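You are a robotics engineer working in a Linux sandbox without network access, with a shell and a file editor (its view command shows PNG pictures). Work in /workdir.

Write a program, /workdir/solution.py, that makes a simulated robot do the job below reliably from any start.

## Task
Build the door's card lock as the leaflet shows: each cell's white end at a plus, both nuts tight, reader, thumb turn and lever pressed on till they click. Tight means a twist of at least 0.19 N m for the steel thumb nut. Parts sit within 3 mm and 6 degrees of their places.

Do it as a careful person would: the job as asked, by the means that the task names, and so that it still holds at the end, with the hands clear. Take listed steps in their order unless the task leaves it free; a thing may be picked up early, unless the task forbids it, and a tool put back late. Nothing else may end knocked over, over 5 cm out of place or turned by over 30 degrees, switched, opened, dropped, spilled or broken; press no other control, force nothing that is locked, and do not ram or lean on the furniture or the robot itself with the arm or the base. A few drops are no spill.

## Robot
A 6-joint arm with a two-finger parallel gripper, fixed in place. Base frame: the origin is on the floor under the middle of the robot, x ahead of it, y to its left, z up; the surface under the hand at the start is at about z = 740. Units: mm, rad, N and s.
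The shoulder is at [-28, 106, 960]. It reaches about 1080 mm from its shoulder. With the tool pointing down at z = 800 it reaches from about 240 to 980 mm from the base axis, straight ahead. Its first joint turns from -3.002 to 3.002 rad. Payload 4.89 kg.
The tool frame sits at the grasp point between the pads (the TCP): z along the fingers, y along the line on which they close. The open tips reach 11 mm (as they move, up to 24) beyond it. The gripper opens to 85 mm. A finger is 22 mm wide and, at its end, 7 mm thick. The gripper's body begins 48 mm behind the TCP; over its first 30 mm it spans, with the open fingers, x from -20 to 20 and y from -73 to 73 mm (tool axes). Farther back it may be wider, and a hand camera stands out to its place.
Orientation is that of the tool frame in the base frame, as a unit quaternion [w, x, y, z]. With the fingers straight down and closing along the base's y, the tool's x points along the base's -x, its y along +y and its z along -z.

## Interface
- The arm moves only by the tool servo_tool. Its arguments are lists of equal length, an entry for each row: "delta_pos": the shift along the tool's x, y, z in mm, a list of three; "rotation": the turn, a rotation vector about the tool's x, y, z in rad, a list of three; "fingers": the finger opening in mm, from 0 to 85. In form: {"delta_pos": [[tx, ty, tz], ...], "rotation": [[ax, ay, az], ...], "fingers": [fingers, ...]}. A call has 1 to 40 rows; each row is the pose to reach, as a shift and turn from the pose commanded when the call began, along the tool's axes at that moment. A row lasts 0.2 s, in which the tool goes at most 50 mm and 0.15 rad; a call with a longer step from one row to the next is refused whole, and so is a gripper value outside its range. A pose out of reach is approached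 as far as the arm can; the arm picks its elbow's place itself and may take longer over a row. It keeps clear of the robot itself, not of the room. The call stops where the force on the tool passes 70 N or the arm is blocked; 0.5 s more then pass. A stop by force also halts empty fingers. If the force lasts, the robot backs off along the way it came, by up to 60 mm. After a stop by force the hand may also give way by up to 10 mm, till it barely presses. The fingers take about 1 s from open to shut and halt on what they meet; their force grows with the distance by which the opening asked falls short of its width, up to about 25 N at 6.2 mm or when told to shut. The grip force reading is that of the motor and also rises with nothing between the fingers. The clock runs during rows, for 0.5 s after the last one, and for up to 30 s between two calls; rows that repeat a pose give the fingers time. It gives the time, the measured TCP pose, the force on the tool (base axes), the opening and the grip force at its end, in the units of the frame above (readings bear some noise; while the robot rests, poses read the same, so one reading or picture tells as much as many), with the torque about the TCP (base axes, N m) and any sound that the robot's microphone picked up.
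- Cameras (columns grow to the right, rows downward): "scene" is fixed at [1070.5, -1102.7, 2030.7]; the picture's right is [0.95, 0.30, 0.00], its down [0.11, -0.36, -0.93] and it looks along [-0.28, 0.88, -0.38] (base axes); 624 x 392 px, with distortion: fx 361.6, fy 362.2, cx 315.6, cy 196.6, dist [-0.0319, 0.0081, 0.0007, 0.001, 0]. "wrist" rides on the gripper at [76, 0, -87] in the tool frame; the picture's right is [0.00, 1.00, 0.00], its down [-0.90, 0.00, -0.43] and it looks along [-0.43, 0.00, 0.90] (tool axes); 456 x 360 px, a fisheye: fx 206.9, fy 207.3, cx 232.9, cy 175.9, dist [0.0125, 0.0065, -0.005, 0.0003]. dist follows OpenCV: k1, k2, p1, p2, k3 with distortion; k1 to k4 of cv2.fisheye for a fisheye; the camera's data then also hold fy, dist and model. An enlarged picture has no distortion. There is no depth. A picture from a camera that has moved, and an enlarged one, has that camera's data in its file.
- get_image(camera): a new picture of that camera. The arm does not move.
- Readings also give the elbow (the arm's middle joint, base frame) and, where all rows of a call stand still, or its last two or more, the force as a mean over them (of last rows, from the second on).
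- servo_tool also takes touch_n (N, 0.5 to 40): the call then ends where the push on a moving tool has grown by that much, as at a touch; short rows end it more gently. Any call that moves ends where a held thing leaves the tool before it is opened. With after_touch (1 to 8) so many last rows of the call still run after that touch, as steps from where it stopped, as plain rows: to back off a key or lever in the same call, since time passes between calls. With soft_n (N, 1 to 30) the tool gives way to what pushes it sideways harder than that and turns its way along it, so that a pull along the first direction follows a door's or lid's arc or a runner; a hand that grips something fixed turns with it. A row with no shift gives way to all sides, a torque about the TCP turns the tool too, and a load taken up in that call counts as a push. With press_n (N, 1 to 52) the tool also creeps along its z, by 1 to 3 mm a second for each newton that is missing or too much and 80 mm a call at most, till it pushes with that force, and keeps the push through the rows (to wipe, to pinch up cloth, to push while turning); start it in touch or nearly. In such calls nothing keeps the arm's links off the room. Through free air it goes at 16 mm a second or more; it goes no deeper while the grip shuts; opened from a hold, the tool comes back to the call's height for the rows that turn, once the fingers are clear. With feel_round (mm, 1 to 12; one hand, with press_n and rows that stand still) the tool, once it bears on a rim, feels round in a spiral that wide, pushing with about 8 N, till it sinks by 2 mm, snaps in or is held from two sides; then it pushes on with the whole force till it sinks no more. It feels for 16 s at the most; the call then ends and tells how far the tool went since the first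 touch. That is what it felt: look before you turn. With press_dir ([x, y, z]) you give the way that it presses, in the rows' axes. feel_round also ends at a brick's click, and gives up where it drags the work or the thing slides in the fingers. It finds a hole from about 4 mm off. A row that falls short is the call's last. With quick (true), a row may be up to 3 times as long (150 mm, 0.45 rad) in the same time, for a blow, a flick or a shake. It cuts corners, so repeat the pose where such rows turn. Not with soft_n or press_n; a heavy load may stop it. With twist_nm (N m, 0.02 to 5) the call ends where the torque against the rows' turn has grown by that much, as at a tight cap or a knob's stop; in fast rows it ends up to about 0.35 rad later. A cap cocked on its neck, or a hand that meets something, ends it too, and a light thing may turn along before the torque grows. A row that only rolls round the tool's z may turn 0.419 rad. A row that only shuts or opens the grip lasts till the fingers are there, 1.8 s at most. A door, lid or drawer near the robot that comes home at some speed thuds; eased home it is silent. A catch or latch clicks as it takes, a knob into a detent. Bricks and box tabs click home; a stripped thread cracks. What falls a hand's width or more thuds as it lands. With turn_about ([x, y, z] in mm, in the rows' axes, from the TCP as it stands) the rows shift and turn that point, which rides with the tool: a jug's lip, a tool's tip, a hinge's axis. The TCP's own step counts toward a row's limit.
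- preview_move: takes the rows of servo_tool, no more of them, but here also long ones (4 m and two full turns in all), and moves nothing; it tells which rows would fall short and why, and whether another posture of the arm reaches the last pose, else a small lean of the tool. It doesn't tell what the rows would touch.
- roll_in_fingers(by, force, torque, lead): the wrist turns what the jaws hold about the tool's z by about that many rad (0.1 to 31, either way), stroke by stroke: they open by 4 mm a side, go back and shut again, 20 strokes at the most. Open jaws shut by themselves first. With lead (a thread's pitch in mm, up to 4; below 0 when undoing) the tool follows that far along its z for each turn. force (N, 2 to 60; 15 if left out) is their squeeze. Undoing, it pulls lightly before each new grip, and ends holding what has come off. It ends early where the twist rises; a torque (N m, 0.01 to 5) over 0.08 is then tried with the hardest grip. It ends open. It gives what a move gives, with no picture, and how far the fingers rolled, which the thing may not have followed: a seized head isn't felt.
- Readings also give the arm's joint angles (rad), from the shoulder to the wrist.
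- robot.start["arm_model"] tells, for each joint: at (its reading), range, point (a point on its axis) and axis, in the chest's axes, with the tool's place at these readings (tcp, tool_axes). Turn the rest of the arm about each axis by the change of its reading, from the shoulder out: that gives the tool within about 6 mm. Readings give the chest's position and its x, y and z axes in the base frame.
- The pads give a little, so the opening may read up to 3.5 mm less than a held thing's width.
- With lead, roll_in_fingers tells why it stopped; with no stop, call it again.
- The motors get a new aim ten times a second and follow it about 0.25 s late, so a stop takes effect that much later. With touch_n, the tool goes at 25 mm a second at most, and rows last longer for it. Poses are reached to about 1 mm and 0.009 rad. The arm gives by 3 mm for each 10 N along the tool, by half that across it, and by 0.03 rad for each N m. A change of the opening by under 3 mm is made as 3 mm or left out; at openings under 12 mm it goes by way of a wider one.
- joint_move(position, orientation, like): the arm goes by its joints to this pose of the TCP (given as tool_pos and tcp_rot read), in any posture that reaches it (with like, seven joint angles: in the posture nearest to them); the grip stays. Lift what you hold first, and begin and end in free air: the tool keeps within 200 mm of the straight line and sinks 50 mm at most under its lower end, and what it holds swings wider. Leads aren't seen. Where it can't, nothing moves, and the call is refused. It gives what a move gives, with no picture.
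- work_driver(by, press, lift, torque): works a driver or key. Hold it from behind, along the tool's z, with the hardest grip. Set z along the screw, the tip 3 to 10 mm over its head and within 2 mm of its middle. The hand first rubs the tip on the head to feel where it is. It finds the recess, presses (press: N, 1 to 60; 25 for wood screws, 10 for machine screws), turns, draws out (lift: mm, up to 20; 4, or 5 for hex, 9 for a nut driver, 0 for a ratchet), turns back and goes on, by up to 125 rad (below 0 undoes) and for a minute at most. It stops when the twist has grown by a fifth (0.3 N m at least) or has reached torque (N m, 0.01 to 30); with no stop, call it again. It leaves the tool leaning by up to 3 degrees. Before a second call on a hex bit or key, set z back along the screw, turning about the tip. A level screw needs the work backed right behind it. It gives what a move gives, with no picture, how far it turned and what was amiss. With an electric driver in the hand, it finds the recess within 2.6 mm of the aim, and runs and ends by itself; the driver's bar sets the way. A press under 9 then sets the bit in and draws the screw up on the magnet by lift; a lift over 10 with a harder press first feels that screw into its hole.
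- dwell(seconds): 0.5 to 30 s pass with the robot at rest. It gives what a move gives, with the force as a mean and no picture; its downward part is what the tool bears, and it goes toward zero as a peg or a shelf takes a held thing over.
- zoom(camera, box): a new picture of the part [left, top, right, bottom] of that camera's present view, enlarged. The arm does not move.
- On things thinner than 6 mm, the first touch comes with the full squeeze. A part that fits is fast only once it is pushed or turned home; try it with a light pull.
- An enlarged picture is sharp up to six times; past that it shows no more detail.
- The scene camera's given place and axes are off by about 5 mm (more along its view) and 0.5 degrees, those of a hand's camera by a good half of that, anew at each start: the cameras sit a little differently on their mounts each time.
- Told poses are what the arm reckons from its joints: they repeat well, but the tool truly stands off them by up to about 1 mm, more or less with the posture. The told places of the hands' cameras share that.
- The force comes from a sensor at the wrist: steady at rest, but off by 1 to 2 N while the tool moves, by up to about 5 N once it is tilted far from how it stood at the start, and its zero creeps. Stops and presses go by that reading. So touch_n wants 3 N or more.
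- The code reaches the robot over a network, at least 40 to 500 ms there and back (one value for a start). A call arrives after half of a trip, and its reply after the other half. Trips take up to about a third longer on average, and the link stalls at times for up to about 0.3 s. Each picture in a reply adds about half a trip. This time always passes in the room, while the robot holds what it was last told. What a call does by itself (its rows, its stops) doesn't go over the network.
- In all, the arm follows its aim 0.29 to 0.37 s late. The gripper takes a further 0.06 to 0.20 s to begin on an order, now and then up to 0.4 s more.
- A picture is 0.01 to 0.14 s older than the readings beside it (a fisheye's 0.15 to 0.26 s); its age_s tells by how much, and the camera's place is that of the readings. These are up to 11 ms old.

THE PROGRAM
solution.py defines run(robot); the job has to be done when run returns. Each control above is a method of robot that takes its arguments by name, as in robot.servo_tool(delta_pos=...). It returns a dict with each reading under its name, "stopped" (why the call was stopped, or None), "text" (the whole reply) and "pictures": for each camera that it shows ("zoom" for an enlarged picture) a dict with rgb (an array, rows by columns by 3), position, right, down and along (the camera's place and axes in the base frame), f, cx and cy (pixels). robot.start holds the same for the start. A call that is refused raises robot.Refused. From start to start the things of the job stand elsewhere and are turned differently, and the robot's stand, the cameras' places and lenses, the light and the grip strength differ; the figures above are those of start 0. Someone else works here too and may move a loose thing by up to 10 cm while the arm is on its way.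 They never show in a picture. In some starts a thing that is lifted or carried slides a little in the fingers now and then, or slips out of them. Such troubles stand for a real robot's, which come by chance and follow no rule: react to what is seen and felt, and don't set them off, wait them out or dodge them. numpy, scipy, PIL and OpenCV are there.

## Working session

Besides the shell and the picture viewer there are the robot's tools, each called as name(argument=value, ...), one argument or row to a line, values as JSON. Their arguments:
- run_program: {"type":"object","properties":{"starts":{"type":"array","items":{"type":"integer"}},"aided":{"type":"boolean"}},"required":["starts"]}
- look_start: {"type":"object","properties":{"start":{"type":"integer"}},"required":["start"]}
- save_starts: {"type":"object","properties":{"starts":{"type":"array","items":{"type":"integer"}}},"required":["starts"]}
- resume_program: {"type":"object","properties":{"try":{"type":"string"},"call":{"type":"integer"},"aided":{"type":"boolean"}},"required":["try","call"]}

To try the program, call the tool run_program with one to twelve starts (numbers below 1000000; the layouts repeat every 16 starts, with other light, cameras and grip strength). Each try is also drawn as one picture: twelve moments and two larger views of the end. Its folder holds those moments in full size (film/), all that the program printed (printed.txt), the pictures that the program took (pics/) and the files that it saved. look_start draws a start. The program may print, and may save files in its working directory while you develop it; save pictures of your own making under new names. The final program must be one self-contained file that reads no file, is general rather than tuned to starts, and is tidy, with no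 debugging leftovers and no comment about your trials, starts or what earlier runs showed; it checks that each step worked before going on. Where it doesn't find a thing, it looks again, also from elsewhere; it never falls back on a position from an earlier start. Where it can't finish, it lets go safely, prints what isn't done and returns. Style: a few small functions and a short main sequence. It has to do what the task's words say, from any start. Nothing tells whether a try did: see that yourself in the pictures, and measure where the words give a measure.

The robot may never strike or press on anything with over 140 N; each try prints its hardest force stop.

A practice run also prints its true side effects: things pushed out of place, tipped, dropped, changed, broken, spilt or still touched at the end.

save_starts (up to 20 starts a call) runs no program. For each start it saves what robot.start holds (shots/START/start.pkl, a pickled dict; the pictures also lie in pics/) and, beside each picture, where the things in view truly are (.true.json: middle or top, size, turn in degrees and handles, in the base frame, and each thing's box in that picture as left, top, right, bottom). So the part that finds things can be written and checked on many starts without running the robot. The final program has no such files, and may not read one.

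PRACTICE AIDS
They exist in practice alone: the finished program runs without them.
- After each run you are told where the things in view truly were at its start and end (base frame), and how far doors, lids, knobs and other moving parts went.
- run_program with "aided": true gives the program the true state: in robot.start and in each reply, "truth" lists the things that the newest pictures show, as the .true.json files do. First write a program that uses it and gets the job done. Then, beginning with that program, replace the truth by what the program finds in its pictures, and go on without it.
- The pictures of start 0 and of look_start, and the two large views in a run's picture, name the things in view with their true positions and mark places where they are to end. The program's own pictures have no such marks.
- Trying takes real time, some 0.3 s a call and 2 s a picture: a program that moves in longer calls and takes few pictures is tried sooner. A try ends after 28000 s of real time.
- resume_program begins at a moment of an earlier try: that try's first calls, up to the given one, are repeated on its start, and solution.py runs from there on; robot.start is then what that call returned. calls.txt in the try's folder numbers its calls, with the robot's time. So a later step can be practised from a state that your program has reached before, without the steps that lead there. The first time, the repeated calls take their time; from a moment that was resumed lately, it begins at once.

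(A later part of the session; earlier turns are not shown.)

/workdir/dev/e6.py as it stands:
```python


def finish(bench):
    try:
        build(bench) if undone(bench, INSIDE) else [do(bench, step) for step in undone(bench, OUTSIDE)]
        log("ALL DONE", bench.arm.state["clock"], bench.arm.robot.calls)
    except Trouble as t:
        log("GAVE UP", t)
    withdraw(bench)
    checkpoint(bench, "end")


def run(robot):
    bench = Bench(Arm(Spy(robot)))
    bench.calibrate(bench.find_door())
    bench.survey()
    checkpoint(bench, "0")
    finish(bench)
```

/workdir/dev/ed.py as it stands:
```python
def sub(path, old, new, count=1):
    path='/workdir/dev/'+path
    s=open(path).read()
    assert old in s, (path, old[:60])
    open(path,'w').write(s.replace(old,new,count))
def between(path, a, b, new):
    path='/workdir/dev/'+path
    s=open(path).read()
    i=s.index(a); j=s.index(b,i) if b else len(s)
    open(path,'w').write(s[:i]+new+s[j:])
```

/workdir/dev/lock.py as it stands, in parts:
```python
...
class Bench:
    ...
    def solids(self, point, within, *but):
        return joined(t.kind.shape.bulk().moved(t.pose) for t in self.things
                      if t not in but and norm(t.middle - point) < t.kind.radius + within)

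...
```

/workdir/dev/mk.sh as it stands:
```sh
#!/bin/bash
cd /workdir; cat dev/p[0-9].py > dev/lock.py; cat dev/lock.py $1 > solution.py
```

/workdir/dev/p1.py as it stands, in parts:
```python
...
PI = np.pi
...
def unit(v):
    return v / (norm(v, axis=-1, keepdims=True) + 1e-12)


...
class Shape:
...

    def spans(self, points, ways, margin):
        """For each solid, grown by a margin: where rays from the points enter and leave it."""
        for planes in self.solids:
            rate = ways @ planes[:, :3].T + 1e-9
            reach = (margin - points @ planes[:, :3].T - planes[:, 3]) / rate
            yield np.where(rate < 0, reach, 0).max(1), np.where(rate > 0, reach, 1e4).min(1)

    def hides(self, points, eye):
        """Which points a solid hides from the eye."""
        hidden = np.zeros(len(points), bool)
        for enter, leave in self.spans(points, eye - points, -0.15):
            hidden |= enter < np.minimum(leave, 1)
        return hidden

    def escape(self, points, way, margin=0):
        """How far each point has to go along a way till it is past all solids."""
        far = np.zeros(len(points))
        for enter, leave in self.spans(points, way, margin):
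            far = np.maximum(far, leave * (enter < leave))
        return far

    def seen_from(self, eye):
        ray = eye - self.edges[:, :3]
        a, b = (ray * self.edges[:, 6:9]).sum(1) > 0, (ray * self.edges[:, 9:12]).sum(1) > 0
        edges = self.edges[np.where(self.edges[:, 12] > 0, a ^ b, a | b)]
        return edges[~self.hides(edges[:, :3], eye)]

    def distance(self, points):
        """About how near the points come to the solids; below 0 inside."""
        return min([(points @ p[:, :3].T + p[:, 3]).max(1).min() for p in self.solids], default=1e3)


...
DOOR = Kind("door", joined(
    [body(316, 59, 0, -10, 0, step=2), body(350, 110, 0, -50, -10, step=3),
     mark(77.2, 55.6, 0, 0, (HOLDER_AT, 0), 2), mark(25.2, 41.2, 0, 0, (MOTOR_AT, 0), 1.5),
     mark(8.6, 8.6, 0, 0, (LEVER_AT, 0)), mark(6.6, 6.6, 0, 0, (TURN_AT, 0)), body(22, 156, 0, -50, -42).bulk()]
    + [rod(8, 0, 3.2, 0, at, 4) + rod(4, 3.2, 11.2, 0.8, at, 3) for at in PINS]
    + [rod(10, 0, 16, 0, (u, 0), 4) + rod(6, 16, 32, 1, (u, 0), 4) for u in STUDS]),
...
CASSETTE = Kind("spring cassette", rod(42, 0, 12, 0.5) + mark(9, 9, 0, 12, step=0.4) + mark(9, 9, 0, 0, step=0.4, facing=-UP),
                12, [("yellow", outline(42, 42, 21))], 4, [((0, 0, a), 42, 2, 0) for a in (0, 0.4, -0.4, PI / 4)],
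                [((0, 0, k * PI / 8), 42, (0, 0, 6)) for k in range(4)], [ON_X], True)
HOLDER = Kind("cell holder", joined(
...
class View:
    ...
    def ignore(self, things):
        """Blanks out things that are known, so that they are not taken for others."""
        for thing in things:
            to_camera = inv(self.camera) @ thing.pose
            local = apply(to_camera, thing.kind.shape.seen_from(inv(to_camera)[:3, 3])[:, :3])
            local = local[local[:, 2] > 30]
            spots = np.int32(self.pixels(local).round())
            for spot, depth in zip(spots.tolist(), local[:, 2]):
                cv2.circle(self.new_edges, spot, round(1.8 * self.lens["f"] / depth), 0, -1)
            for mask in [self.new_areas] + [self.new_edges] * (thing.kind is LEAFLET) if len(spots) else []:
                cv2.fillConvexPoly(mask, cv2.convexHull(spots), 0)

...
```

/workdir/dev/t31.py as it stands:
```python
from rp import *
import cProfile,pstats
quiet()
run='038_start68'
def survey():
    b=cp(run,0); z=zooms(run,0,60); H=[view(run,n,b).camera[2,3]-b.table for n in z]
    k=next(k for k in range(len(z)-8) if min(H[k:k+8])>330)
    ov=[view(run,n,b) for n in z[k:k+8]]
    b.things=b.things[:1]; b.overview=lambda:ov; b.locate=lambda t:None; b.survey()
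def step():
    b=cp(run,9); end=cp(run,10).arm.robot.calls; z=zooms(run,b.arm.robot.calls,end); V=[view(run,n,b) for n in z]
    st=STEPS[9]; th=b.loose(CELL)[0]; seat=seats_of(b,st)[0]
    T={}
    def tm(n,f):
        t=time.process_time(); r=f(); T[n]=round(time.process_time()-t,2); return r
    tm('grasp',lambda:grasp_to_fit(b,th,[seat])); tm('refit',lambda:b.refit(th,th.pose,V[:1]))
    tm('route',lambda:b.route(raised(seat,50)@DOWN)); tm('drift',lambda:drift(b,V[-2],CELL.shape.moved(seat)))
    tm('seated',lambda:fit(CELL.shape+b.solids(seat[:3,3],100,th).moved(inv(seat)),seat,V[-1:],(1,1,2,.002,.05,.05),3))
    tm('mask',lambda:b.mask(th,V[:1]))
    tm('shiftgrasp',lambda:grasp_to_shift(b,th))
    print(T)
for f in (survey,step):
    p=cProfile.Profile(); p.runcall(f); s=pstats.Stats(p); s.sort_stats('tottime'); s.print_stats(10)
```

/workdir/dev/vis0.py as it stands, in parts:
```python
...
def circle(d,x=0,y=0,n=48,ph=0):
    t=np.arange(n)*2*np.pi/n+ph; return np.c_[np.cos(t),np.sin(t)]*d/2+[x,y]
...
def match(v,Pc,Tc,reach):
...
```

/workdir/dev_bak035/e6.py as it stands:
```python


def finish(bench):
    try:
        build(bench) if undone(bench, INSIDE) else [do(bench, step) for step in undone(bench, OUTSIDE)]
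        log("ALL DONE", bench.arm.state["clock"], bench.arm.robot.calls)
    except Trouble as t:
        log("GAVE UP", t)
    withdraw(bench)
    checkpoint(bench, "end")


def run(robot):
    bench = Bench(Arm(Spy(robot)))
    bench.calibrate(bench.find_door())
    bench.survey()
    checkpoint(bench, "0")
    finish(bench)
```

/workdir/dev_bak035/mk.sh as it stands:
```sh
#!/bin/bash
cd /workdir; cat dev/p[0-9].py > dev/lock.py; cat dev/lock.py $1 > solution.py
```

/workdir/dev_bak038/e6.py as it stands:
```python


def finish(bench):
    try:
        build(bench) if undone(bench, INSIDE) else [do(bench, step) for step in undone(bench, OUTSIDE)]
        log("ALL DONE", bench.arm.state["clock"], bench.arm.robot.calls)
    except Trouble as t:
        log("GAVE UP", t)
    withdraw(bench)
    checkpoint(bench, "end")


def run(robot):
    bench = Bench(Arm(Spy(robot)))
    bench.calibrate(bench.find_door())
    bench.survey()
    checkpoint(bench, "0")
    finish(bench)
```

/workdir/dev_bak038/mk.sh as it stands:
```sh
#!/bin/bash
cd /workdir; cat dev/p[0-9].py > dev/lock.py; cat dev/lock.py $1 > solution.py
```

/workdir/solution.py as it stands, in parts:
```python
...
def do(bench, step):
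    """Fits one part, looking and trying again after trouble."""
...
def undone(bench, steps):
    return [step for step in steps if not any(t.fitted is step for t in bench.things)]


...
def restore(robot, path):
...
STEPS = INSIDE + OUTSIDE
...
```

```bash
cd /workdir/dev && python - <<'EOF'
from ed import *
between('p1.py','    def spans(self, points, ways, margin):','    def seen_from(self, eye):','''    def spans(self, points, ways, margin):
        """For each solid, grown by a margin: the rays from the points that pass through it, where they enter and leave.

        A few of a solid's faces sort out most rays first.
        """
        starts, ways = np.vstack([points.T, np.ones(len(points))]), np.broadcast_to(ways, points.shape).T.copy()
        for planes in self.solids:
            rays, start, way = np.arange(len(points)), starts, ways
            for faces in [planes[::len(planes) // 6]] * (len(planes) > 12) + [planes]:
                rate = faces[:, :3] @ way + 1e-9
                reach = (margin - faces @ start) / rate
                enter, leave = (reach * (rate < 0)).max(0), np.where(rate > 0, reach, 1e4).min(0)
                hit = np.flatnonzero(enter < leave)
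                rays, start, way = rays[hit], start[:, hit], way[:, hit]
            yield rays, enter[hit], leave[hit]

    def hides(self, points, eye):
        """Which points a solid hides from the eye."""
        hidden = np.zeros(len(points), bool)
        for rays, enter, _ in self.spans(points, eye - points, -0.15):
            hidden[rays[enter < 1]] = True
        return hidden

    def escape(self, points, way, margin=0):
        """How far each point has to go along a way till it is past all solids."""
        far = np.zeros(len(points))
        for rays, _, leave in self.spans(points, way, margin):
            far[rays] = np.maximum(far[rays], leave)
        return far

''')
sub('p1.py','return min([(points @ p[:, :3].T + p[:, 3]).max(1).min() for p in self.solids], default=1e3)','return min([(p[:, :3] @ points.T + p[:, 3:]).max(0).min() for p in self.solids], default=1e3)')
sub('p1.py','''            for spot, depth in zip(spots.tolist(), local[:, 2]):
                cv2.circle(self.new_edges, spot, round(1.8 * self.lens["f"] / depth), 0, -1)''','''            for spot, radius in zip(spots.tolist(), np.int32(1.8 * self.lens["f"] / local[:, 2] + 0.5).tolist()):
                cv2.circle(self.new_edges, spot, radius, 0, -1)''')
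EOF
cd ..; dev/mk.sh dev/e6.py; cd dev; cat > t32.py <<'EOF'
import importlib.util,numpy as np,time
def ld(p,n):
    s=importlib.util.spec_from_file_location(n,p); m=importlib.util.module_from_spec(s); import sys; sys.modules[n]=m; s.loader.exec_module(m); return m
A,B=ld('/workdir/dev_bak038/lock.py','a'),ld('/workdir/dev/lock.py','b')
r=np.random.default_rng(0)
for k in ('DOOR','LEVER','CELL','HOLDER','NUT','RACK','LEAFLET'):
    a,b=getattr(A,k),getattr(B,k); P=a.middle+r.normal(0,a.radius/2,(20000,3)); eye=np.array([40,60,200.])
    for f,args in (('hides',(P,eye)),('escape',(P,A.UP,5)),('escape',(P,A.unit(eye),0)),('distance',(P,))):
        t=time.time(); x=getattr(a.shape,f)(*args); t1=time.time(); y=getattr(b.shape,f)(*args); t2=time.time()
        print(k,f,np.abs(np.float64(x)-y).max().round(6),'%.0f>%.0f ms'%(1e3*(t1-t),1e3*(t2-t1)),end=' | ')
    print()
print(B.DOOR.shape.hides(np.zeros((0,3)),eye),B.DOOR.shape.escape(np.zeros((0,3)),B.UP))
EOF
OMP_NUM_THREADS=1 python t32.py;  OMP_NUM_THREADS=1 python t31.py | grep -v "^$" | cut -c1-150
```

```text
DOOR hides 0.0 465>49 ms | DOOR escape 0.0 163>50 ms | DOOR escape 0.0 179>45 ms | DOOR distance 0.0 77>48 ms | 
LEVER hides 0.0 882>29 ms | LEVER escape 0.0 68>13 ms | LEVER escape 0.0 78>30 ms | LEVER distance 0.0 47>39 ms | 
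CELL hides 0.0 105>44 ms | CELL escape 0.0 88>53 ms | CELL escape 0.0 61>35 ms | CELL distance 0.0 31>20 ms | 
HOLDER hides 0.0 68>36 ms | HOLDER escape 0.0 62>39 ms | HOLDER escape 0.0 63>36 ms | HOLDER distance 0.0 28>8 ms | 
NUT hides 0.0 42>18 ms | NUT escape 0.0 26>28 ms | NUT escape 0.0 35>22 ms | NUT distance 0.0 13>9 ms | 
RACK hides 0.0 29>12 ms | RACK escape 0.0 30>21 ms | RACK escape 0.0 30>12 ms | RACK distance 0.0 15>5 ms | 
LEAFLET hides 0.0 19>15 ms | LEAFLET escape 0.0 15>12 ms | LEAFLET escape 0.0 16>12 ms | LEAFLET distance 0.0 7>3 ms | 
[] []
         3146144 function calls (3146109 primitive calls) in 76.868 seconds
   Ordered by: internal time
   List reduced from 379 to 10 due to restriction <10>
   ncalls  tottime  percall  cumtime  percall filename:lineno(function)
      527   35.757    0.068   35.757    0.068 {matchTemplate}
    36275    5.668    0.000    8.555    0.000 /workdir/dev/lock.py:110(spans)
   143575    4.226    0.000    4.226    0.000 {method 'reduce' of 'numpy.ufunc' objects}
    14536    3.064    0.000    3.099    0.000 /workdir/dev/lock.py:384(lens_pixels)
    21530    2.944    0.000    2.973    0.000 /workdir/dev/lock.py:42(apply)
     1261    2.593    0.002    5.441    0.004 /workdir/dev/lock.py:357(nearest_edges)
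     5356    1.837    0.000    1.837    0.000 {remap}
      102    1.526    0.015   20.448    0.200 /workdir/dev/lock.py:401(fit)
       13    1.500    0.115   10.994    0.846 /workdir/dev/lock.py:467(plan_view)
   602297    1.144    0.000    1.144    0.000 {circle}
{'grasp': 0.12, 'refit': 0.01, 'route': 1.37, 'drift': 0.87, 'seated': 0.18, 'mask': 0.07, 'shiftgrasp': 6.02}
         781631 function calls (781629 primitive calls) in 9.648 seconds
   Ordered by: internal time
   List reduced from 333 to 10 due to restriction <10>
   ncalls  tottime  percall  cumtime  percall filename:lineno(function)
     1283    1.820    0.001    2.111    0.002 /workdir/dev/lock.py:110(spans)
      362    1.134    0.003    1.500    0.004 /workdir/dev/lock.py:146(distance)
    15644    0.809    0.000    0.822    0.000 /workdir/dev/lock.py:42(apply)
    30408    0.772    0.000    0.772    0.000 {method 'reduce' of 'numpy.ufunc' objects}
    12807    0.560    0.000    0.738    0.000 /workdir/dev/lock.py:31(pose)
     1632    0.377    0.000    2.240    0.001 /workdir/dev/lock.py:1087(resting)
     1646    0.287    0.000    0.954    0.001 /workdir/dev/lock.py:46(turn_of)
       11    0.182    0.017    0.182    0.017 {imread}
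```

```bash
cd /workdir/dev && cat >> p9.py <<'EOF'
import ctypes as _ct
for _k in (-3, -1):
    _ct.CDLL(None).mallopt(_k, 1 << (25 if _k == -3 else 28))
EOF
cd ..; dev/mk.sh dev/e6.py; cd dev; OMP_NUM_THREADS=1 python t31.py | grep -v "^$" | cut -c1-150 | grep -E "function calls|grasp|matchT|spans"; python -c "
import cv2; print(cv2.getNumThreads())"; env | grep -i thread; free -g | head -2
```

```text
         3146144 function calls (3146109 primitive calls) in 79.425 seconds
      527   37.276    0.071   37.276    0.071 {matchTemplate}
    36275    5.742    0.000    8.698    0.000 /workdir/dev/lock.py:110(spans)
{'grasp': 0.05, 'refit': 0.01, 'route': 0.76, 'drift': 0.28, 'seated': 0.18, 'mask': 0.11, 'shiftgrasp': 5.49}
         781631 function calls (781629 primitive calls) in 7.533 seconds
     1283    0.741    0.001    0.934    0.001 /workdir/dev/lock.py:110(spans)
2
               total        used        free      shared  buff/cache   available
Mem:               3           0           3           0           0           3
```

```bash
cd /workdir && grep -h TRUTH runs/03[458]_*/log.txt | python -c "
import sys,re,collections,numpy as np
D=collections.defaultdict(list)
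for l in sys.stdin:
    m=re.match(r'TRUTH (.*) \[(.*)\] yaw (\S+) tilt (\S+)',l)
    d=[float(x) for x in m[2].split()]; y=float(m[3]); n=m[1]
    sym={'cell':360,'lever':360,'lock cover':360,'thumb nut':1,'nylon bush':1,'long spindle':90,'short spindle':90,'spring cassette':90}.get(n,180)
    D[n].append(((y+sym/2)%sym-sym/2,np.hypot(*d[:2])))
for n,v in D.items():
    v=np.array(v); print(n,len(v),sorted(collections.Counter(np.abs(v[:,0]).astype(int).tolist()).items()),np.sort(v[:,1])[-3:].round(1))"; grep -v resid runs/038_start69/log.txt | sed -n '/inspect spring/,/TRUTH spring/p' | cut -c1-200
```

```text
long spindle 34 [(0, 31), (1, 3)] [ 1.1  1.2 12.9]
short spindle 34 [(0, 28), (1, 5), (17, 1)] [ 0.9  1.2 14.2]
clutch motor 32 [(0, 32)] [1.1 1.4 1.5]
spring cassette 32 [(0, 30), (4, 1), (6, 1)] [1.2 1.3 1.4]
cell holder 35 [(0, 35)] [1.  1.2 1.5]
circuit board 32 [(0, 32)] [0.9 1.3 1.7]
cell 130 [(0, 117), (1, 13)] [1.6 1.7 1.8]
lock cover 30 [(0, 30)] [1.3 1.3 1.4]
thumb nut 60 [(0, 60)] [1.1 1.2 1.2]
nylon bush 30 [(0, 30)] [1.1 1.2 1.6]
card reader 30 [(0, 30)] [1.3 1.4 1.5]
thumb turn 30 [(0, 27), (1, 3)] [0.8 0.9 1.2]
lever 17 [(0, 17)] [0.9 1.2 1.3]
inspect spring cassette 0.64 0.66 [ 0.14  0.51 -0.  ]
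   again 0.64 0.66 [ 0.14  0.51 -0.  ]
SHIFT spring cassette [ 226.76 -171.87  -50.08]
grasp [11.5  0.  24.6] width 42 lean 0.52 then 0.52 rest 0.00 cost 6.04 open 51
pregrasp spring cassette 0.89 [ 0.07 -0.12  0.02] z 0.03 tilt 0.08
   grip 42.00 42 [0.2, 0.1, 4.1] [ 0.34 -0.11 -0.34]
examine spring cassette 0.82 [714.4  266.09 744.56] door [ 226.92 -171.56  -45.01] tilt 1.49
grasp [ 0.   0.  24.4] width 42 lean 0.00 then 0.00 rest 0.00 cost 0.00 open 51
pregrasp spring cassette 0.90 [0.19 0.16 0.04] z 0.06 tilt 0.07
   grip 42.00 42 [-0.1, -0.4, 0.2] [0.05 0.34 0.26]
   hold 0.90 0.87 [ 0.28 -0.1   0.1 ] [0.03 0.03 0.16] 42.00
   hold 0.85 0.81 [-0.03  0.01 -0.  ] [-0.03 -0.15  0.03] 42.00
   drift 0.80 [ 0.21  0.21 -0.05] 0.00
   miss [-0.21 -0.35 48.31] [ 0.27 -0.21 -0.14] [0.4, -1.2, 0.2] 430.90
   miss [-0.04  0.09  1.21] [ 0.12 -0.15 -0.14] [-0.3, -0.8, 3.1] 438.50
   hold 0.82 0.80 [ 0.53 -0.07  0.35] [-0.12  0.23  0.75] 41.60
   drift 0.86 [-0.65  0.02  0.14] 0.04
   height 0.76
   drift 0.85 [-0.54 -0.12  0.17] 0.04
   verify spring cassette 0.71 [ 1.07  0.06 -0.62] [-1.49 -0.59 -0.99] -0.03 
   drift 0.79 [-0.35  0.43  0.07] -0.04
   verify spring cassette 0.74 [0.52 0.09 0.18] [-0.01  0.03 -1.21] 0.19 
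TRUTH spring cassette [ 0.3 -0.1  0.5] yaw 84 tilt 0
```

```bash
cd /workdir && for d in runs/0[23][0-9]_*; do [ -f $d/log.txt ] && grep -v resid $d/log.txt | sed -n '/^pregrasp spring/,/TRUTH spring/p' | awk -v d=${d#runs/} '/^   grip/{g=g" "$2} /^   hold/{h=h" "$NF} /wiggle|feel round/{w++} /TRUTH spring/{print d,"grip",g,"| hold",h,"| wig",w+0,$(NF-2); exit}'; done | awk '{y=$NF%90; if(y>45)y-=90; if(y<-45)y+=90; if (y!=0 || $0 ~ / 41\.[0-8]/) print}' | cut -c1-200
```

```text
031_start15 grip  42.00 42.00 | hold  42.00 41.60 41.60 | wig 0 4
034_start44 grip  42.00 | hold  42.00 41.50 41.50 | wig 0 -94
035_start48 grip  42.00 42.00 42.00 42.00 42.00 42.00 42.00 | hold  42.00 42.00 42.00 42.00 42.00 42.00 42.00 42.00 42.00 42.00 42.00 42.00 42.00 42.00 42.00 42.00 42.00 42.00 42.00 42.00 42.00 42.00 
038_start69 grip  42.00 42.00 | hold  42.00 42.00 41.60 | wig 0 84
```

```bash
cd /workdir/dev && python - <<'EOF'
from ed import *
sub('p1.py','''[((0, 0, a), 42, 2, 0) for a in (0, 0.4, -0.4, PI / 4)],
                [((0, 0, k * PI / 8), 42, (0, 0, 6)) for k in range(4)]''','''[((0, 0, k * PI / 16), 42, 2, 0) for k in (1, -1, 3, -3)],
                [((0, 0, k * PI / 16), 42, (0, 0, 6)) for k in (1, -1, 3, -3)]''')
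EOF
cat > e12.py <<'EOF'


def run(robot):
    bench, _ = restore(robot, CP)
    for step in undone(bench, STEPS)[:N]:
        do(bench, step)
    print("".join(l for l in open("log.txt") if "resid" not in l))


EOF
cd ..; dev/mk.sh dev/e12.py; echo "CP, N = '/workdir/runs/038_start68/cp_3.pkl', 1" >> solution.py; grep "CHECKPOINT 3" runs/038_start68/log.txt
```

```text
CHECKPOINT 3 call 96
```

resume_program(
  try="038_start68",
  call=96,
  aided=true,
)

```text
start 68: the program ran to its end; ended at 345 s after 19 calls; force stops 0; side effects: none; picture: runs/039_start68/film.png
truly, at the start (base frame, mm): long spindle middle [875.0, 405.0, 783.0], turned -38.0 degrees; spring cassette middle [623.0, 446.0, 746.0], turned 161.0 degrees; clutch motor middle [799.0, 259.0, 750.0], turned -82.0 degrees; circuit board middle [381.0, 574.0, 746.0], turned 116.0 degrees; cell holder middle [280.0, 631.0, 745.0], turned 136.0 degrees; green cell middle [571.0, 874.0, 747.0], turned 148.0 degrees; green cell middle [494.0, 685.0, 751.0], turned 156.0 degrees; green cell middle [526.0, 770.0, 747.0], turned -114.0 degrees; lock cover middle [532.0, 412.0, 754.0], turned -44.0 degrees; nylon bush middle [545.0, 281.0, 744.0], turned -169.0 degrees; steel thumb nut middle [477.0, 569.0, 747.0], turned 51.0 degrees; steel thumb nut middle [518.0, 539.0, 747.0], turned 14.0 degrees; card reader middle [708.0, 199.0, 747.0], turned 49.0 degrees; thumb turn middle [722.0, 342.0, 754.0], turned 143.0 degrees; lever handle middle [913.0, 310.0, 791.0], turned -38.0 degrees
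truly, at the end (base frame, mm): long spindle middle [715.0, 508.0, 797.0], turned -45.0 degrees; short spindle middle [750.0, 473.0, 791.0], turned -45.0 degrees; spring cassette middle [715.0, 508.0, 796.0], turned 45.0 degrees; clutch motor middle [684.0, 540.0, 793.0], turned 135.0 degrees; circuit board middle [381.0, 574.0, 746.0], turned 116.0 degrees; cell holder middle [280.0, 631.0, 745.0], turned 136.0 degrees; lock cover middle [532.0, 412.0, 754.0], turned -44.0 degrees; nylon bush middle [545.0, 281.0, 744.0], turned -169.0 degrees; steel thumb nut middle [477.0, 569.0, 747.0], turned 51.0 degrees; steel thumb nut middle [518.0, 539.0, 747.0], turned 14.0 degrees; card reader middle [708.0, 199.0, 747.0], turned 49.0 degrees; thumb turn middle [722.0, 342.0, 754.0], turned 143.0 degrees; lever handle middle [913.0, 310.0, 791.0], turned -38.0 degrees; leaflet middle [823.0, 696.0, 873.0], turned -45.0 degrees; spindle block middle [885.0, 345.0, 767.0], turned -38.0 degrees; cell rest middle [449.0, 722.0, 744.0], turned -42.0 degrees
inspect spring cassette 0.68 0.72 [-0.23 -0.25 -0.01]
   again 0.68 0.72 [-0.23 -0.25 -0.01]
grasp [ 0.   0.  24.4] width 42 lean 0.00 then 0.00 rest 0.00 cost 0.00 open 51
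pregrasp spring cassette 0.92 [0.11 0.1  0.39] z 0.39 tilt 0.17
   grip 41.20 42 [-0.8, -0.4, 0.8] [ 0.12 -0.17 -0.11]
   hold 0.91 0.90 [-0.39 -0.03  0.03] [-0.11 -0.02  0.13] 41.20
   hold 0.90 0.87 [-0.04  0.01  0.07] [ 0.02 -0.08  0.03] 41.20
   drift 0.85 [ 0.02 -0.13 -0.02] 0.09
   miss [-0.43  0.36 48.62] [ 0.09 -0.19 -0.2 ] [-1.1, 0.6, -0.1] 333.20
   miss [-0.36 -0.04  0.22] [ 0.14 -0.04 -0.2 ] [-1.2, 0.6, 2.7] 341.10
   hold 0.90 0.87 [-0.02 -0.    0.07] [-0.01 -0.09  0.18] 41.20
   drift 0.87 [-0.06 -0.13  0.3 ] 0.00
   height -0.10
   drift 0.86 [ 0.12 -0.25  0.28] 0.01
   verify spring cassette 0.85 [-0.01  0.38 -0.57] [ 0.54  0.18 -0.35] -0.37 
TRUTH spring cassette [-0.1  0.   0.8] yaw 90 tilt 0
cpu 7.35 616.92
CHECKPOINT 4 call 115
```

```bash
cd /workdir; dev/mk.sh dev/e6.py
```

```text
(no output)
```

run_program(
  starts=[73,76,77,78,79,80,82,85,86,88,90,94],
  aided=true,
)

```text
start 73: the program ran to its end; ended at 1406 s after 437 calls; force stops 0; side effects: none; picture: runs/040_start73/film.png
truly, at the start (base frame, mm): long spindle middle [891.0, 345.0, 783.0], turned -47.0 degrees; spring cassette middle [775.0, 223.0, 746.0], turned 112.0 degrees; clutch motor middle [930.0, 163.0, 750.0], turned 60.0 degrees; circuit board middle [302.0, 640.0, 746.0], turned -28.0 degrees; cell holder middle [432.0, 545.0, 745.0], turned 35.0 degrees; green cell middle [345.0, 709.0, 747.0], turned 112.0 degrees; green cell middle [537.0, 778.0, 747.0], turned 29.0 degrees; green cell middle [402.0, 658.0, 747.0], turned -25.0 degrees; green cell middle [459.0, 601.0, 747.0], turned 103.0 degrees; lock cover middle [498.0, 324.0, 754.0], turned -39.0 degrees; nylon bush middle [665.0, 104.0, 744.0], turned -35.0 degrees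; steel thumb nut middle [484.0, 460.0, 747.0], turned 121.0 degrees; steel thumb nut middle [610.0, 363.0, 747.0], turned 76.0 degrees; card reader middle [810.0, 127.0, 747.0], turned 77.0 degrees; thumb turn middle [693.0, 280.0, 754.0], turned 130.0 degrees; lever handle middle [915.0, 245.0, 791.0], turned -47.0 degrees
truly, at the end (base frame, mm): lock cover middle [675.0, 477.0, 795.0], turned -45.0 degrees; nylon bush middle [715.0, 437.0, 813.0], turned -74.0 degrees; steel thumb nut middle [572.0, 581.0, 816.0], turned 138.0 degrees; steel thumb nut middle [779.0, 374.0, 816.0], turned 103.0 degrees; card reader middle [610.0, 543.0, 813.0], turned -45.0 degrees; thumb turn middle [750.0, 402.0, 823.0], turned -45.0 degrees; lever handle middle [679.0, 402.0, 839.0], turned -45.0 degrees; leaflet middle [819.0, 631.0, 873.0], turned -46.0 degrees; spindle block middle [892.0, 284.0, 767.0], turned -47.0 degrees; cell rest middle [484.0, 682.0, 744.0], turned -45.0 degrees
cell holder: stopped in row 40: the held thing left the tool; the commanded pose is now the measured one

start 76: the program ran to its end; ended at 1325 s after 402 calls; force stops 0; side effects: none; picture: runs/040_start76/film.png
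truly, at the start (base frame, mm): spring cassette middle [851.0, 245.0, 746.0], turned -51.0 degrees; clutch motor middle [769.0, 212.0, 750.0], turned 154.0 degrees; circuit board middle [369.0, 578.0, 746.0], turned 122.0 degrees; cell holder middle [298.0, 677.0, 745.0], turned 109.0 degrees; green cell middle [401.0, 845.0, 747.0], turned -61.0 degrees; green cell middle [471.0, 812.0, 747.0], turned -130.0 degrees; lock cover middle [536.0, 302.0, 754.0], turned -48.0 degrees; nylon bush middle [630.0, 341.0, 744.0], turned -82.0 degrees; steel thumb nut middle [510.0, 443.0, 747.0], turned -12.0 degrees; steel thumb nut middle [564.0, 386.0, 747.0], turned 169.0 degrees; card reader middle [701.0, 96.0, 747.0], turned -41.0 degrees; thumb turn middle [684.0, 287.0, 754.0], turned -87.0 degrees; lever handle middle [932.0, 313.0, 791.0], turned -43.0 degrees; zero button middle [166.0, 718.0, 751.0], turned -32.0 degrees; red service button middle [209.0, 760.0, 751.0], turned -43.0 degrees; one button middle [127.0, 757.0, 751.0], turned -49.0 degrees
truly, at the end (base frame, mm): lock cover middle [640.0, 513.0, 795.0], turned -45.0 degrees; nylon bush middle [679.0, 473.0, 813.0], turned -119.0 degrees; steel thumb nut middle [743.0, 409.0, 816.0], turned 13.0 degrees; steel thumb nut middle [537.0, 616.0, 816.0], turned -162.0 degrees; card reader middle [575.0, 578.0, 813.0], turned -45.0 degrees; thumb turn middle [715.0, 438.0, 823.0], turned -44.0 degrees; lever handle middle [644.0, 437.0, 839.0], turned -45.0 degrees; leaflet middle [783.0, 662.0, 873.0], turned -44.0 degrees; spindle block middle [907.0, 351.0, 767.0], turned -43.0 degrees; cell rest middle [449.0, 718.0, 744.0], turned -45.0 degrees

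start 77: the program ran to its end; ended at 1592 s after 477 calls; force stops 0; side effects: none; picture: runs/040_start77/film.png
truly, at the start (base frame, mm): long spindle middle [804.0, -246.0, 783.0], turned -82.0 degrees; spring cassette middle [633.0, -251.0, 746.0], turned 91.0 degrees; clutch motor middle [556.0, -260.0, 750.0], turned 169.0 degrees; circuit board middle [617.0, 362.0, 746.0], turned 176.0 degrees; cell holder middle [535.0, 211.0, 745.0], turned 159.0 degrees; green cell middle [630.0, 243.0, 747.0], turned 57.0 degrees; green cell middle [806.0, 265.0, 751.0], turned 11.0 degrees; green cell middle [723.0, 217.0, 747.0], turned 125.0 degrees; lock cover middle [548.0, -46.0, 754.0], turned -82.0 degrees; steel thumb nut middle [667.0, 115.0, 747.0], turned -72.0 degrees; card reader middle [587.0, -355.0, 747.0], turned -157.0 degrees; thumb turn middle [684.0, -121.0, 754.0], turned 42.0 degrees; lever handle middle [765.0, -341.0, 791.0], turned -82.0 degrees
truly, at the end (base frame, mm): lock cover middle [765.0, -40.0, 795.0], turned -90.0 degrees; nylon bush middle [764.0, -96.0, 813.0], turned 128.0 degrees; steel thumb nut middle [765.0, -186.0, 816.0], turned -94.0 degrees; steel thumb nut middle [765.0, 106.0, 816.0], turned 117.0 degrees; card reader middle [765.0, 52.0, 813.0], turned 90.0 degrees; thumb turn middle [765.0, -146.0, 823.0], turned 90.0 degrees; lever handle middle [714.0, -96.0, 839.0], turned -90.0 degrees; leaflet middle [974.0, -40.0, 873.0], turned -90.0 degrees; spindle block middle [769.0, -296.0, 767.0], turned -82.0 degrees; cell rest middle [809.0, 248.0, 744.0], turned -79.0 degrees
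cell: stopped in row 24: the held thing left the tool; the commanded pose is now the measured one
cell: stopped in row 5: the held thing left the tool; the commanded pose is now the measured one

start 78: the program ran to its end; ended at 1628 s after 465 calls; force stops 0; side effects: none; picture: runs/040_start78/film.png
truly, at the start (base frame, mm): long spindle middle [853.0, 316.0, 783.0], turned -40.0 degrees; spring cassette middle [766.0, 173.0, 746.0], turned 63.0 degrees; clutch motor middle [877.0, 126.0, 750.0], turned 113.0 degrees; circuit board middle [466.0, 640.0, 746.0], turned -18.0 degrees; cell holder middle [374.0, 562.0, 745.0], turned 0.0 degrees; green cell middle [625.0, 838.0, 747.0], turned 11.0 degrees; green cell middle [508.0, 730.0, 751.0], turned 45.0 degrees; green cell middle [511.0, 566.0, 747.0], turned -41.0 degrees; green cell middle [634.0, 751.0, 747.0], turned 25.0 degrees; lock cover middle [536.0, 371.0, 754.0], turned -46.0 degrees; nylon bush middle [673.0, 206.0, 744.0], turned 135.0 degrees; steel thumb nut middle [487.0, 516.0, 747.0], turned -54.0 degrees; steel thumb nut middle [551.0, 479.0, 747.0], turned 66.0 degrees; card reader middle [806.0, 57.0, 747.0], turned 173.0 degrees; thumb turn middle [668.0, 369.0, 754.0], turned -114.0 degrees; lever handle middle [887.0, 220.0, 791.0], turned -40.0 degrees
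truly, at the end (base frame, mm): lock cover middle [710.0, 513.0, 795.0], turned -45.0 degrees; nylon bush middle [750.0, 473.0, 813.0], turned 76.0 degrees; steel thumb nut middle [607.0, 616.0, 816.0], turned -50.0 degrees; steel thumb nut middle [814.0, 409.0, 816.0], turned 72.0 degrees; card reader middle [645.0, 578.0, 813.0], turned 135.0 degrees; thumb turn middle [786.0, 438.0, 823.0], turned 135.0 degrees; lever handle middle [714.0, 437.0, 839.0], turned -45.0 degrees; leaflet middle [892.0, 643.0, 873.0], turned -45.0 degrees; spindle block middle [860.0, 256.0, 767.0], turned -41.0 degrees; cell rest middle [420.0, 591.0, 744.0], turned -68.0 degrees
card reader: stopped in row 13: the held thing left the tool; the commanded pose is now the measured one

start 79: the program ran to its end; ended at 1657 s after 456 calls; force stops 0; side effects: none; picture: runs/040_start79/film.png
truly, at the start (base frame, mm): long spindle middle [757.0, 251.0, 783.0], turned -58.0 degrees; spring cassette middle [795.0, 69.0, 746.0], turned -60.0 degrees; clutch motor middle [522.0, 136.0, 750.0], turned -143.0 degrees; circuit board middle [196.0, 480.0, 746.0], turned -92.0 degrees; cell holder middle [337.0, 739.0, 745.0], turned 12.0 degrees; green cell middle [324.0, 556.0, 747.0], turned 59.0 degrees; green cell middle [282.0, 607.0, 747.0], turned -124.0 degrees; green cell middle [438.0, 594.0, 751.0], turned 44.0 degrees; green cell middle [503.0, 710.0, 747.0], turned -126.0 degrees; lock cover middle [397.0, 314.0, 754.0], turned -43.0 degrees; nylon bush middle [571.0, 275.0, 744.0], turned -12.0 degrees; steel thumb nut middle [364.0, 482.0, 747.0], turned -161.0 degrees; steel thumb nut middle [476.0, 414.0, 747.0], turned 88.0 degrees;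 card reader middle [672.0, 60.0, 747.0], turned 126.0 degrees; thumb turn middle [561.0, 198.0, 754.0], turned -165.0 degrees; lever handle middle [760.0, 148.0, 791.0], turned -58.0 degrees
truly, at the end (base frame, mm): lock cover middle [605.0, 406.0, 795.0], turned -45.0 degrees; nylon bush middle [644.0, 367.0, 813.0], turned -52.0 degrees; steel thumb nut middle [501.0, 510.0, 816.0], turned -135.0 degrees; steel thumb nut middle [708.0, 303.0, 816.0], turned 15.0 degrees; card reader middle [540.0, 471.0, 813.0], turned 135.0 degrees; thumb turn middle [680.0, 332.0, 823.0], turned 135.0 degrees; lever handle middle [608.0, 331.0, 839.0], turned -45.0 degrees; leaflet middle [782.0, 502.0, 873.0], turned -47.0 degrees; spindle block middle [746.0, 191.0, 767.0], turned -58.0 degrees; cell rest middle [427.0, 607.0, 744.0], turned -46.0 degrees
circuit board: the circuit board is not where it was

start 80: the program ran to its end; ended at 1796 s after 508 calls; force stops 0; side effects: none; picture: runs/040_start80/film.png
truly, at the start (base frame, mm): short spindle middle [872.0, 408.0, 777.0], turned -40.0 degrees; spring cassette middle [783.0, 263.0, 746.0], turned -88.0 degrees; clutch motor middle [646.0, 400.0, 750.0], turned -65.0 degrees; circuit board middle [236.0, 605.0, 746.0], turned -135.0 degrees; cell holder middle [282.0, 666.0, 745.0], turned 112.0 degrees; green cell middle [358.0, 904.0, 747.0], turned 16.0 degrees; green cell middle [354.0, 809.0, 747.0], turned 123.0 degrees; green cell middle [570.0, 846.0, 747.0], turned 82.0 degrees; green cell middle [502.0, 734.0, 750.0], turned 111.0 degrees; lock cover middle [437.0, 435.0, 754.0], turned -43.0 degrees; nylon bush middle [497.0, 591.0, 744.0], turned 138.0 degrees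; steel thumb nut middle [438.0, 693.0, 747.0], turned -41.0 degrees; steel thumb nut middle [506.0, 524.0, 747.0], turned -12.0 degrees; card reader middle [698.0, 182.0, 747.0], turned -118.0 degrees; thumb turn middle [544.0, 440.0, 754.0], turned 69.0 degrees; lever handle middle [875.0, 339.0, 791.0], turned -40.0 degrees
truly, at the end (base frame, mm): lock cover middle [641.0, 583.0, 795.0], turned -45.0 degrees; nylon bush middle [679.0, 544.0, 813.0], turned 128.0 degrees; steel thumb nut middle [537.0, 687.0, 816.0], turned 4.0 degrees; steel thumb nut middle [743.0, 480.0, 816.0], turned 161.0 degrees; card reader middle [576.0, 648.0, 813.0], turned 135.0 degrees; thumb turn middle [715.0, 508.0, 823.0], turned -45.0 degrees; lever handle middle [643.0, 508.0, 839.0], turned -45.0 degrees; leaflet middle [819.0, 691.0, 873.0], turned -42.0 degrees; spindle block middle [848.0, 375.0, 767.0], turned -40.0 degrees; cell rest middle [454.0, 795.0, 744.0], turned -45.0 degrees
cell: stopped in row 8: the held thing left the tool; the commanded pose is now the measured one
thumb nut: stopped in row 21: the held thing left the tool; the commanded pose is now the measured one
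thumb turn: stopped in row 12: the held thing left the tool; the commanded pose is now the measured one

start 82: the program ran to its end; ended at 1645 s after 502 calls; force stops 0; side effects: none; picture: runs/040_start82/film.png
truly, at the start (base frame, mm): long spindle middle [867.0, 350.0, 783.0], turned -43.0 degrees; short spindle middle [899.0, 321.0, 777.0], turned -43.0 degrees; spring cassette middle [649.0, 207.0, 746.0], turned -5.0 degrees; clutch motor middle [987.0, 373.0, 750.0], turned 24.0 degrees; circuit board middle [341.0, 695.0, 746.0], turned 122.0 degrees; cell holder middle [421.0, 528.0, 745.0], turned 118.0 degrees; green cell middle [493.0, 789.0, 747.0], turned 73.0 degrees; green cell middle [529.0, 754.0, 747.0], turned 146.0 degrees; green cell middle [494.0, 600.0, 747.0], turned -26.0 degrees; green cell middle [564.0, 682.0, 747.0], turned -141.0 degrees; lock cover middle [479.0, 332.0, 754.0], turned -46.0 degrees; nylon bush middle [740.0, 227.0, 744.0], turned -11.0 degrees; steel thumb nut middle [460.0, 446.0, 747.0], turned 150.0 degrees; steel thumb nut middle [581.0, 436.0, 747.0], turned -99.0 degrees; card reader middle [776.0, 121.0, 747.0], turned 14.0 degrees; thumb turn middle [638.0, 329.0, 754.0], turned 69.0 degrees
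truly, at the end (base frame, mm): lock cover middle [675.0, 477.0, 795.0], turned -45.0 degrees; nylon bush middle [715.0, 438.0, 813.0], turned -53.0 degrees; steel thumb nut middle [572.0, 581.0, 816.0], turned 161.0 degrees; steel thumb nut middle [779.0, 374.0, 816.0], turned -134.0 degrees; card reader middle [610.0, 542.0, 813.0], turned -45.0 degrees; thumb turn middle [750.0, 402.0, 823.0], turned -45.0 degrees; lever handle middle [679.0, 402.0, 839.0], turned -45.0 degrees; leaflet middle [817.0, 630.0, 873.0], turned -44.0 degrees; spindle block middle [873.0, 289.0, 767.0], turned -43.0 degrees; cell rest middle [484.0, 682.0, 744.0], turned -45.0 degrees
spring cassette: stopped in row 10: the held thing left the tool; the commanded pose is now the measured one
spring cassette: stopped in row 18: the held thing left the tool; the commanded pose is now the measured one

start 85: the program ran to its end; ended at 1215 s after 279 calls; force stops 0; side effects: none; picture: runs/040_start85/film.png
truly, at the start (base frame, mm): spring cassette middle [992.0, 403.0, 746.0], turned 98.0 degrees; clutch motor middle [692.0, 363.0, 750.0], turned 65.0 degrees; circuit board middle [472.0, 623.0, 746.0], turned 40.0 degrees; cell holder middle [581.0, 849.0, 745.0], turned 74.0 degrees; green cell middle [436.0, 903.0, 747.0], turned 139.0 degrees; green cell middle [385.0, 606.0, 747.0], turned -105.0 degrees; green cell middle [552.0, 701.0, 747.0], turned 56.0 degrees; lock cover middle [498.0, 404.0, 754.0], turned -45.0 degrees; nylon bush middle [799.0, 252.0, 744.0], turned -48.0 degrees; steel thumb nut middle [530.0, 549.0, 747.0], turned -90.0 degrees; steel thumb nut middle [673.0, 443.0, 747.0], turned 32.0 degrees; card reader middle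 [736.0, 170.0, 747.0], turned 6.0 degrees; thumb turn middle [632.0, 395.0, 754.0], turned -89.0 degrees; lever handle middle [880.0, 323.0, 791.0], turned -41.0 degrees; zero button middle [202.0, 753.0, 751.0], turned -32.0 degrees; one button middle [163.0, 792.0, 751.0], turned -49.0 degrees
truly, at the end (base frame, mm): spring cassette middle [714.0, 508.0, 796.0], turned 45.0 degrees; clutch motor middle [684.0, 540.0, 793.0], turned -45.0 degrees; circuit board middle [472.0, 623.0, 746.0], turned 40.0 degrees; cell holder middle [622.0, 915.0, 745.0], turned 80.0 degrees; green cell middle [436.0, 903.0, 747.0], turned 139.0 degrees; green cell middle [472.0, 765.0, 751.0], turned 45.0 degrees; lock cover middle [498.0, 404.0, 754.0], turned -45.0 degrees; nylon bush middle [799.0, 252.0, 744.0], turned -48.0 degrees; steel thumb nut middle [673.0, 443.0, 747.0], turned 32.0 degrees; card reader middle [736.0, 170.0, 747.0], turned 6.0 degrees; thumb turn middle [632.0, 395.0, 754.0], turned -89.0 degrees; lever handle middle [880.0, 323.0, 791.0], turned -41.0 degrees; cell rest middle [484.0, 753.0, 744.0], turned -45.0 degrees; leaflet middle [813.0, 678.0, 873.0], turned -47.0 degrees; blue service button middle [290.0, 919.0, 751.0], turned -49.0 degrees; hash button middle [247.0, 877.0, 751.0], turned -53.0 degrees
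cell holder: the cell holder is not where it was
cell holder: there is no way to take the cell holder
cell holder: there is no way to take the cell holder
cell holder: there is no way to take the cell holder
cell holder: there is no way to take the cell holder
cell holder: there is no way to take the cell holder
cell holder: there is no way to take the cell holder
cell holder: there is no way to take the cell holder
cell holder: there is no way to take the cell holder
cell holder: there is no way to take the cell holder
cell holder: there is no way to take the cell holder
cell holder: there is no way to take the cell holder
cell holder: there is no way to take the cell holder
cell holder: there is no way to take the cell holder

start 86: the program ran to its end; ended at 1521 s after 441 calls; force stops 0; side effects: none; picture: runs/040_start86/film.png
truly, at the start (base frame, mm): long spindle middle [202.0, -752.0, 783.0], turned -122.0 degrees; spring cassette middle [109.0, -682.0, 746.0], turned -108.0 degrees; clutch motor middle [251.0, -844.0, 750.0], turned -125.0 degrees; circuit board middle [517.0, -186.0, 746.0], turned -123.0 degrees; cell holder middle [440.0, -297.0, 745.0], turned -176.0 degrees; green cell middle [759.0, -463.0, 747.0], turned -123.0 degrees; green cell middle [669.0, -502.0, 747.0], turned -146.0 degrees; green cell middle [636.0, -454.0, 747.0], turned -6.0 degrees; green cell middle [537.0, -417.0, 751.0], turned -45.0 degrees; lock cover middle [204.0, -414.0, 754.0], turned -128.0 degrees; nylon bush middle [477.0, -375.0, 744.0], turned -54.0 degrees; steel thumb nut middle [368.0, -393.0, 747.0], turned -158.0 degrees; steel thumb nut middle [282.0, -482.0, 747.0], turned 86.0 degrees; card reader middle [-24.0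, -619.0, 747.0], turned 36.0 degrees; thumb turn middle [228.0, -542.0, 754.0], turned 131.0 degrees; lever handle middle [112.0, -801.0, 791.0], turned -122.0 degrees
truly, at the end (base frame, mm): lock cover middle [371.0, -570.0, 795.0], turned -135.0 degrees; nylon bush middle [331.0, -609.0, 813.0], turned -158.0 degrees; steel thumb nut middle [268.0, -673.0, 816.0], turned -166.0 degrees; steel thumb nut middle [474.0, -466.0, 816.0], turned 104.0 degrees; card reader middle [436.0, -504.0, 813.0], turned -135.0 degrees; thumb turn middle [296.0, -644.0, 823.0], turned 45.0 degrees; lever handle middle [295.0, -573.0, 839.0], turned -135.0 degrees; leaflet middle [519.0, -717.0, 873.0], turned -135.0 degrees; spindle block middle [144.0, -769.0, 767.0], turned -122.0 degrees; cell rest middle [576.0, -379.0, 744.0], turned -135.0 degrees

start 88: the program ran to its end; ended at 1360 s after 428 calls; force stops 0; side effects: none; picture: runs/040_start88/film.png
truly, at the start (base frame, mm): spring cassette middle [475.0, 406.0, 746.0], turned 87.0 degrees; clutch motor middle [658.0, 288.0, 750.0], turned -111.0 degrees; circuit board middle [219.0, 520.0, 746.0], turned -169.0 degrees; cell holder middle [340.0, 590.0, 745.0], turned 58.0 degrees; green cell middle [555.0, 807.0, 747.0], turned 73.0 degrees; green cell middle [556.0, 721.0, 747.0], turned 54.0 degrees; green cell middle [434.0, 658.0, 751.0], turned 48.0 degrees; green cell middle [462.0, 633.0, 751.0], turned 48.0 degrees; lock cover middle [394.0, 355.0, 754.0], turned 137.0 degrees; nylon bush middle [396.0, 473.0, 744.0], turned 1.0 degrees; steel thumb nut middle [419.0, 571.0, 747.0], turned -75.0 degrees; steel thumb nut middle [454.0, 495.0, 747.0], turned 162.0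 degrees; card reader middle [686.0, 93.0, 747.0], turned -141.0 degrees; thumb turn middle [548.0, 349.0, 754.0], turned -119.0 degrees; lever handle middle [810.0, 206.0, 791.0], turned -30.0 degrees; zero button middle [131.0, 682.0, 751.0], turned -32.0 degrees
truly, at the end (base frame, mm): lock cover middle [605.0, 478.0, 795.0], turned -45.0 degrees; nylon bush middle [645.0, 438.0, 813.0], turned -46.0 degrees; steel thumb nut middle [501.0, 581.0, 816.0], turned -46.0 degrees; steel thumb nut middle [708.0, 374.0, 816.0], turned 135.0 degrees; card reader middle [539.0, 543.0, 813.0], turned 135.0 degrees; thumb turn middle [680.0, 402.0, 823.0], turned 134.0 degrees; lever handle middle [608.0, 401.0, 839.0], turned -45.0 degrees; leaflet middle [798.0, 565.0, 873.0], turned -50.0 degrees; spindle block middle [777.0, 237.0, 767.0], turned -30.0 degrees; cell rest middle [421.0, 669.0, 744.0], turned -42.0 degrees

start 90: the program ran to its end; ended at 1466 s after 468 calls; force stops 0; side effects: none; picture: runs/040_start90/film.png
truly, at the start (base frame, mm): spring cassette middle [594.0, 339.0, 746.0], turned -20.0 degrees; circuit board middle [205.0, 621.0, 746.0], turned -102.0 degrees; cell holder middle [231.0, 739.0, 745.0], turned 97.0 degrees; green cell middle [369.0, 678.0, 747.0], turned -101.0 degrees; green cell middle [422.0, 870.0, 747.0], turned -116.0 degrees; green cell middle [529.0, 901.0, 747.0], turned 145.0 degrees; green cell middle [502.0, 706.0, 747.0], turned 37.0 degrees; lock cover middle [368.0, 437.0, 754.0], turned 130.0 degrees; nylon bush middle [462.0, 464.0, 744.0], turned 52.0 degrees; steel thumb nut middle [360.0, 582.0, 747.0], turned 174.0 degrees; steel thumb nut middle [465.0, 544.0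, 747.0], turned 98.0 degrees; card reader middle [697.0, 274.0, 747.0], turned -32.0 degrees; thumb turn middle [553.0, 427.0, 754.0], turned 48.0 degrees; lever handle middle [833.0, 337.0, 791.0], turned -35.0 degrees; zero button middle [131.0, 753.0, 751.0], turned -32.0 degrees
truly, at the end (base frame, mm): lock cover middle [605.0, 549.0, 795.0], turned -45.0 degrees; nylon bush middle [644.0, 509.0, 813.0], turned 45.0 degrees; steel thumb nut middle [501.0, 651.0, 816.0], turned -133.0 degrees; steel thumb nut middle [708.0, 445.0, 816.0], turned 74.0 degrees; card reader middle [540.0, 614.0, 813.0], turned -45.0 degrees; thumb turn middle [680.0, 473.0, 823.0], turned -45.0 degrees; lever handle middle [608.0, 472.0, 839.0], turned -45.0 degrees; leaflet middle [752.0, 696.0, 873.0], turned -45.0 degrees; spindle block middle [803.0, 370.0, 767.0], turned -35.0 degrees; cell rest middle [414.0, 753.0, 744.0], turned -45.0 degrees

start 94: the program ran to its end; ended at 1626 s after 458 calls; force stops 0; side effects: none; picture: runs/040_start94/film.png
truly, at the start (base frame, mm): long spindle middle [853.0, 316.0, 783.0], turned -40.0 degrees; spring cassette middle [766.0, 173.0, 746.0], turned 63.0 degrees; clutch motor middle [877.0, 126.0, 750.0], turned 113.0 degrees; circuit board middle [466.0, 640.0, 746.0], turned -18.0 degrees; cell holder middle [374.0, 562.0, 745.0], turned 0.0 degrees; green cell middle [625.0, 838.0, 747.0], turned 11.0 degrees; green cell middle [508.0, 730.0, 751.0], turned 45.0 degrees; green cell middle [511.0, 566.0, 747.0], turned -41.0 degrees; green cell middle [634.0, 751.0, 747.0], turned 25.0 degrees; lock cover middle [536.0, 371.0, 754.0], turned -46.0 degrees; nylon bush middle [673.0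, 206.0, 744.0], turned 135.0 degrees; steel thumb nut middle [487.0, 516.0, 747.0], turned -54.0 degrees; steel thumb nut middle [551.0, 479.0, 747.0], turned 66.0 degrees; card reader middle [806.0, 57.0, 747.0], turned 173.0 degrees; thumb turn middle [668.0, 369.0, 754.0], turned -114.0 degrees; lever handle middle [887.0, 220.0, 791.0], turned -40.0 degrees
truly, at the end (base frame, mm): lock cover middle [711.0, 513.0, 795.0], turned -45.0 degrees; nylon bush middle [751.0, 473.0, 813.0], turned 89.0 degrees; steel thumb nut middle [607.0, 616.0, 816.0], turned -49.0 degrees; steel thumb nut middle [814.0, 409.0, 816.0], turned 74.0 degrees; card reader middle [646.0, 578.0, 813.0], turned 135.0 degrees; thumb turn middle [786.0, 438.0, 823.0], turned 135.0 degrees; lever handle middle [714.0, 437.0, 839.0], turned -45.0 degrees; leaflet middle [892.0, 643.0, 873.0], turned -45.0 degrees; spindle block middle [860.0, 256.0, 767.0], turned -40.0 degrees; cell rest middle [520.0, 718.0, 744.0], turned -45.0 degrees
cell: the cell is not where it was
```

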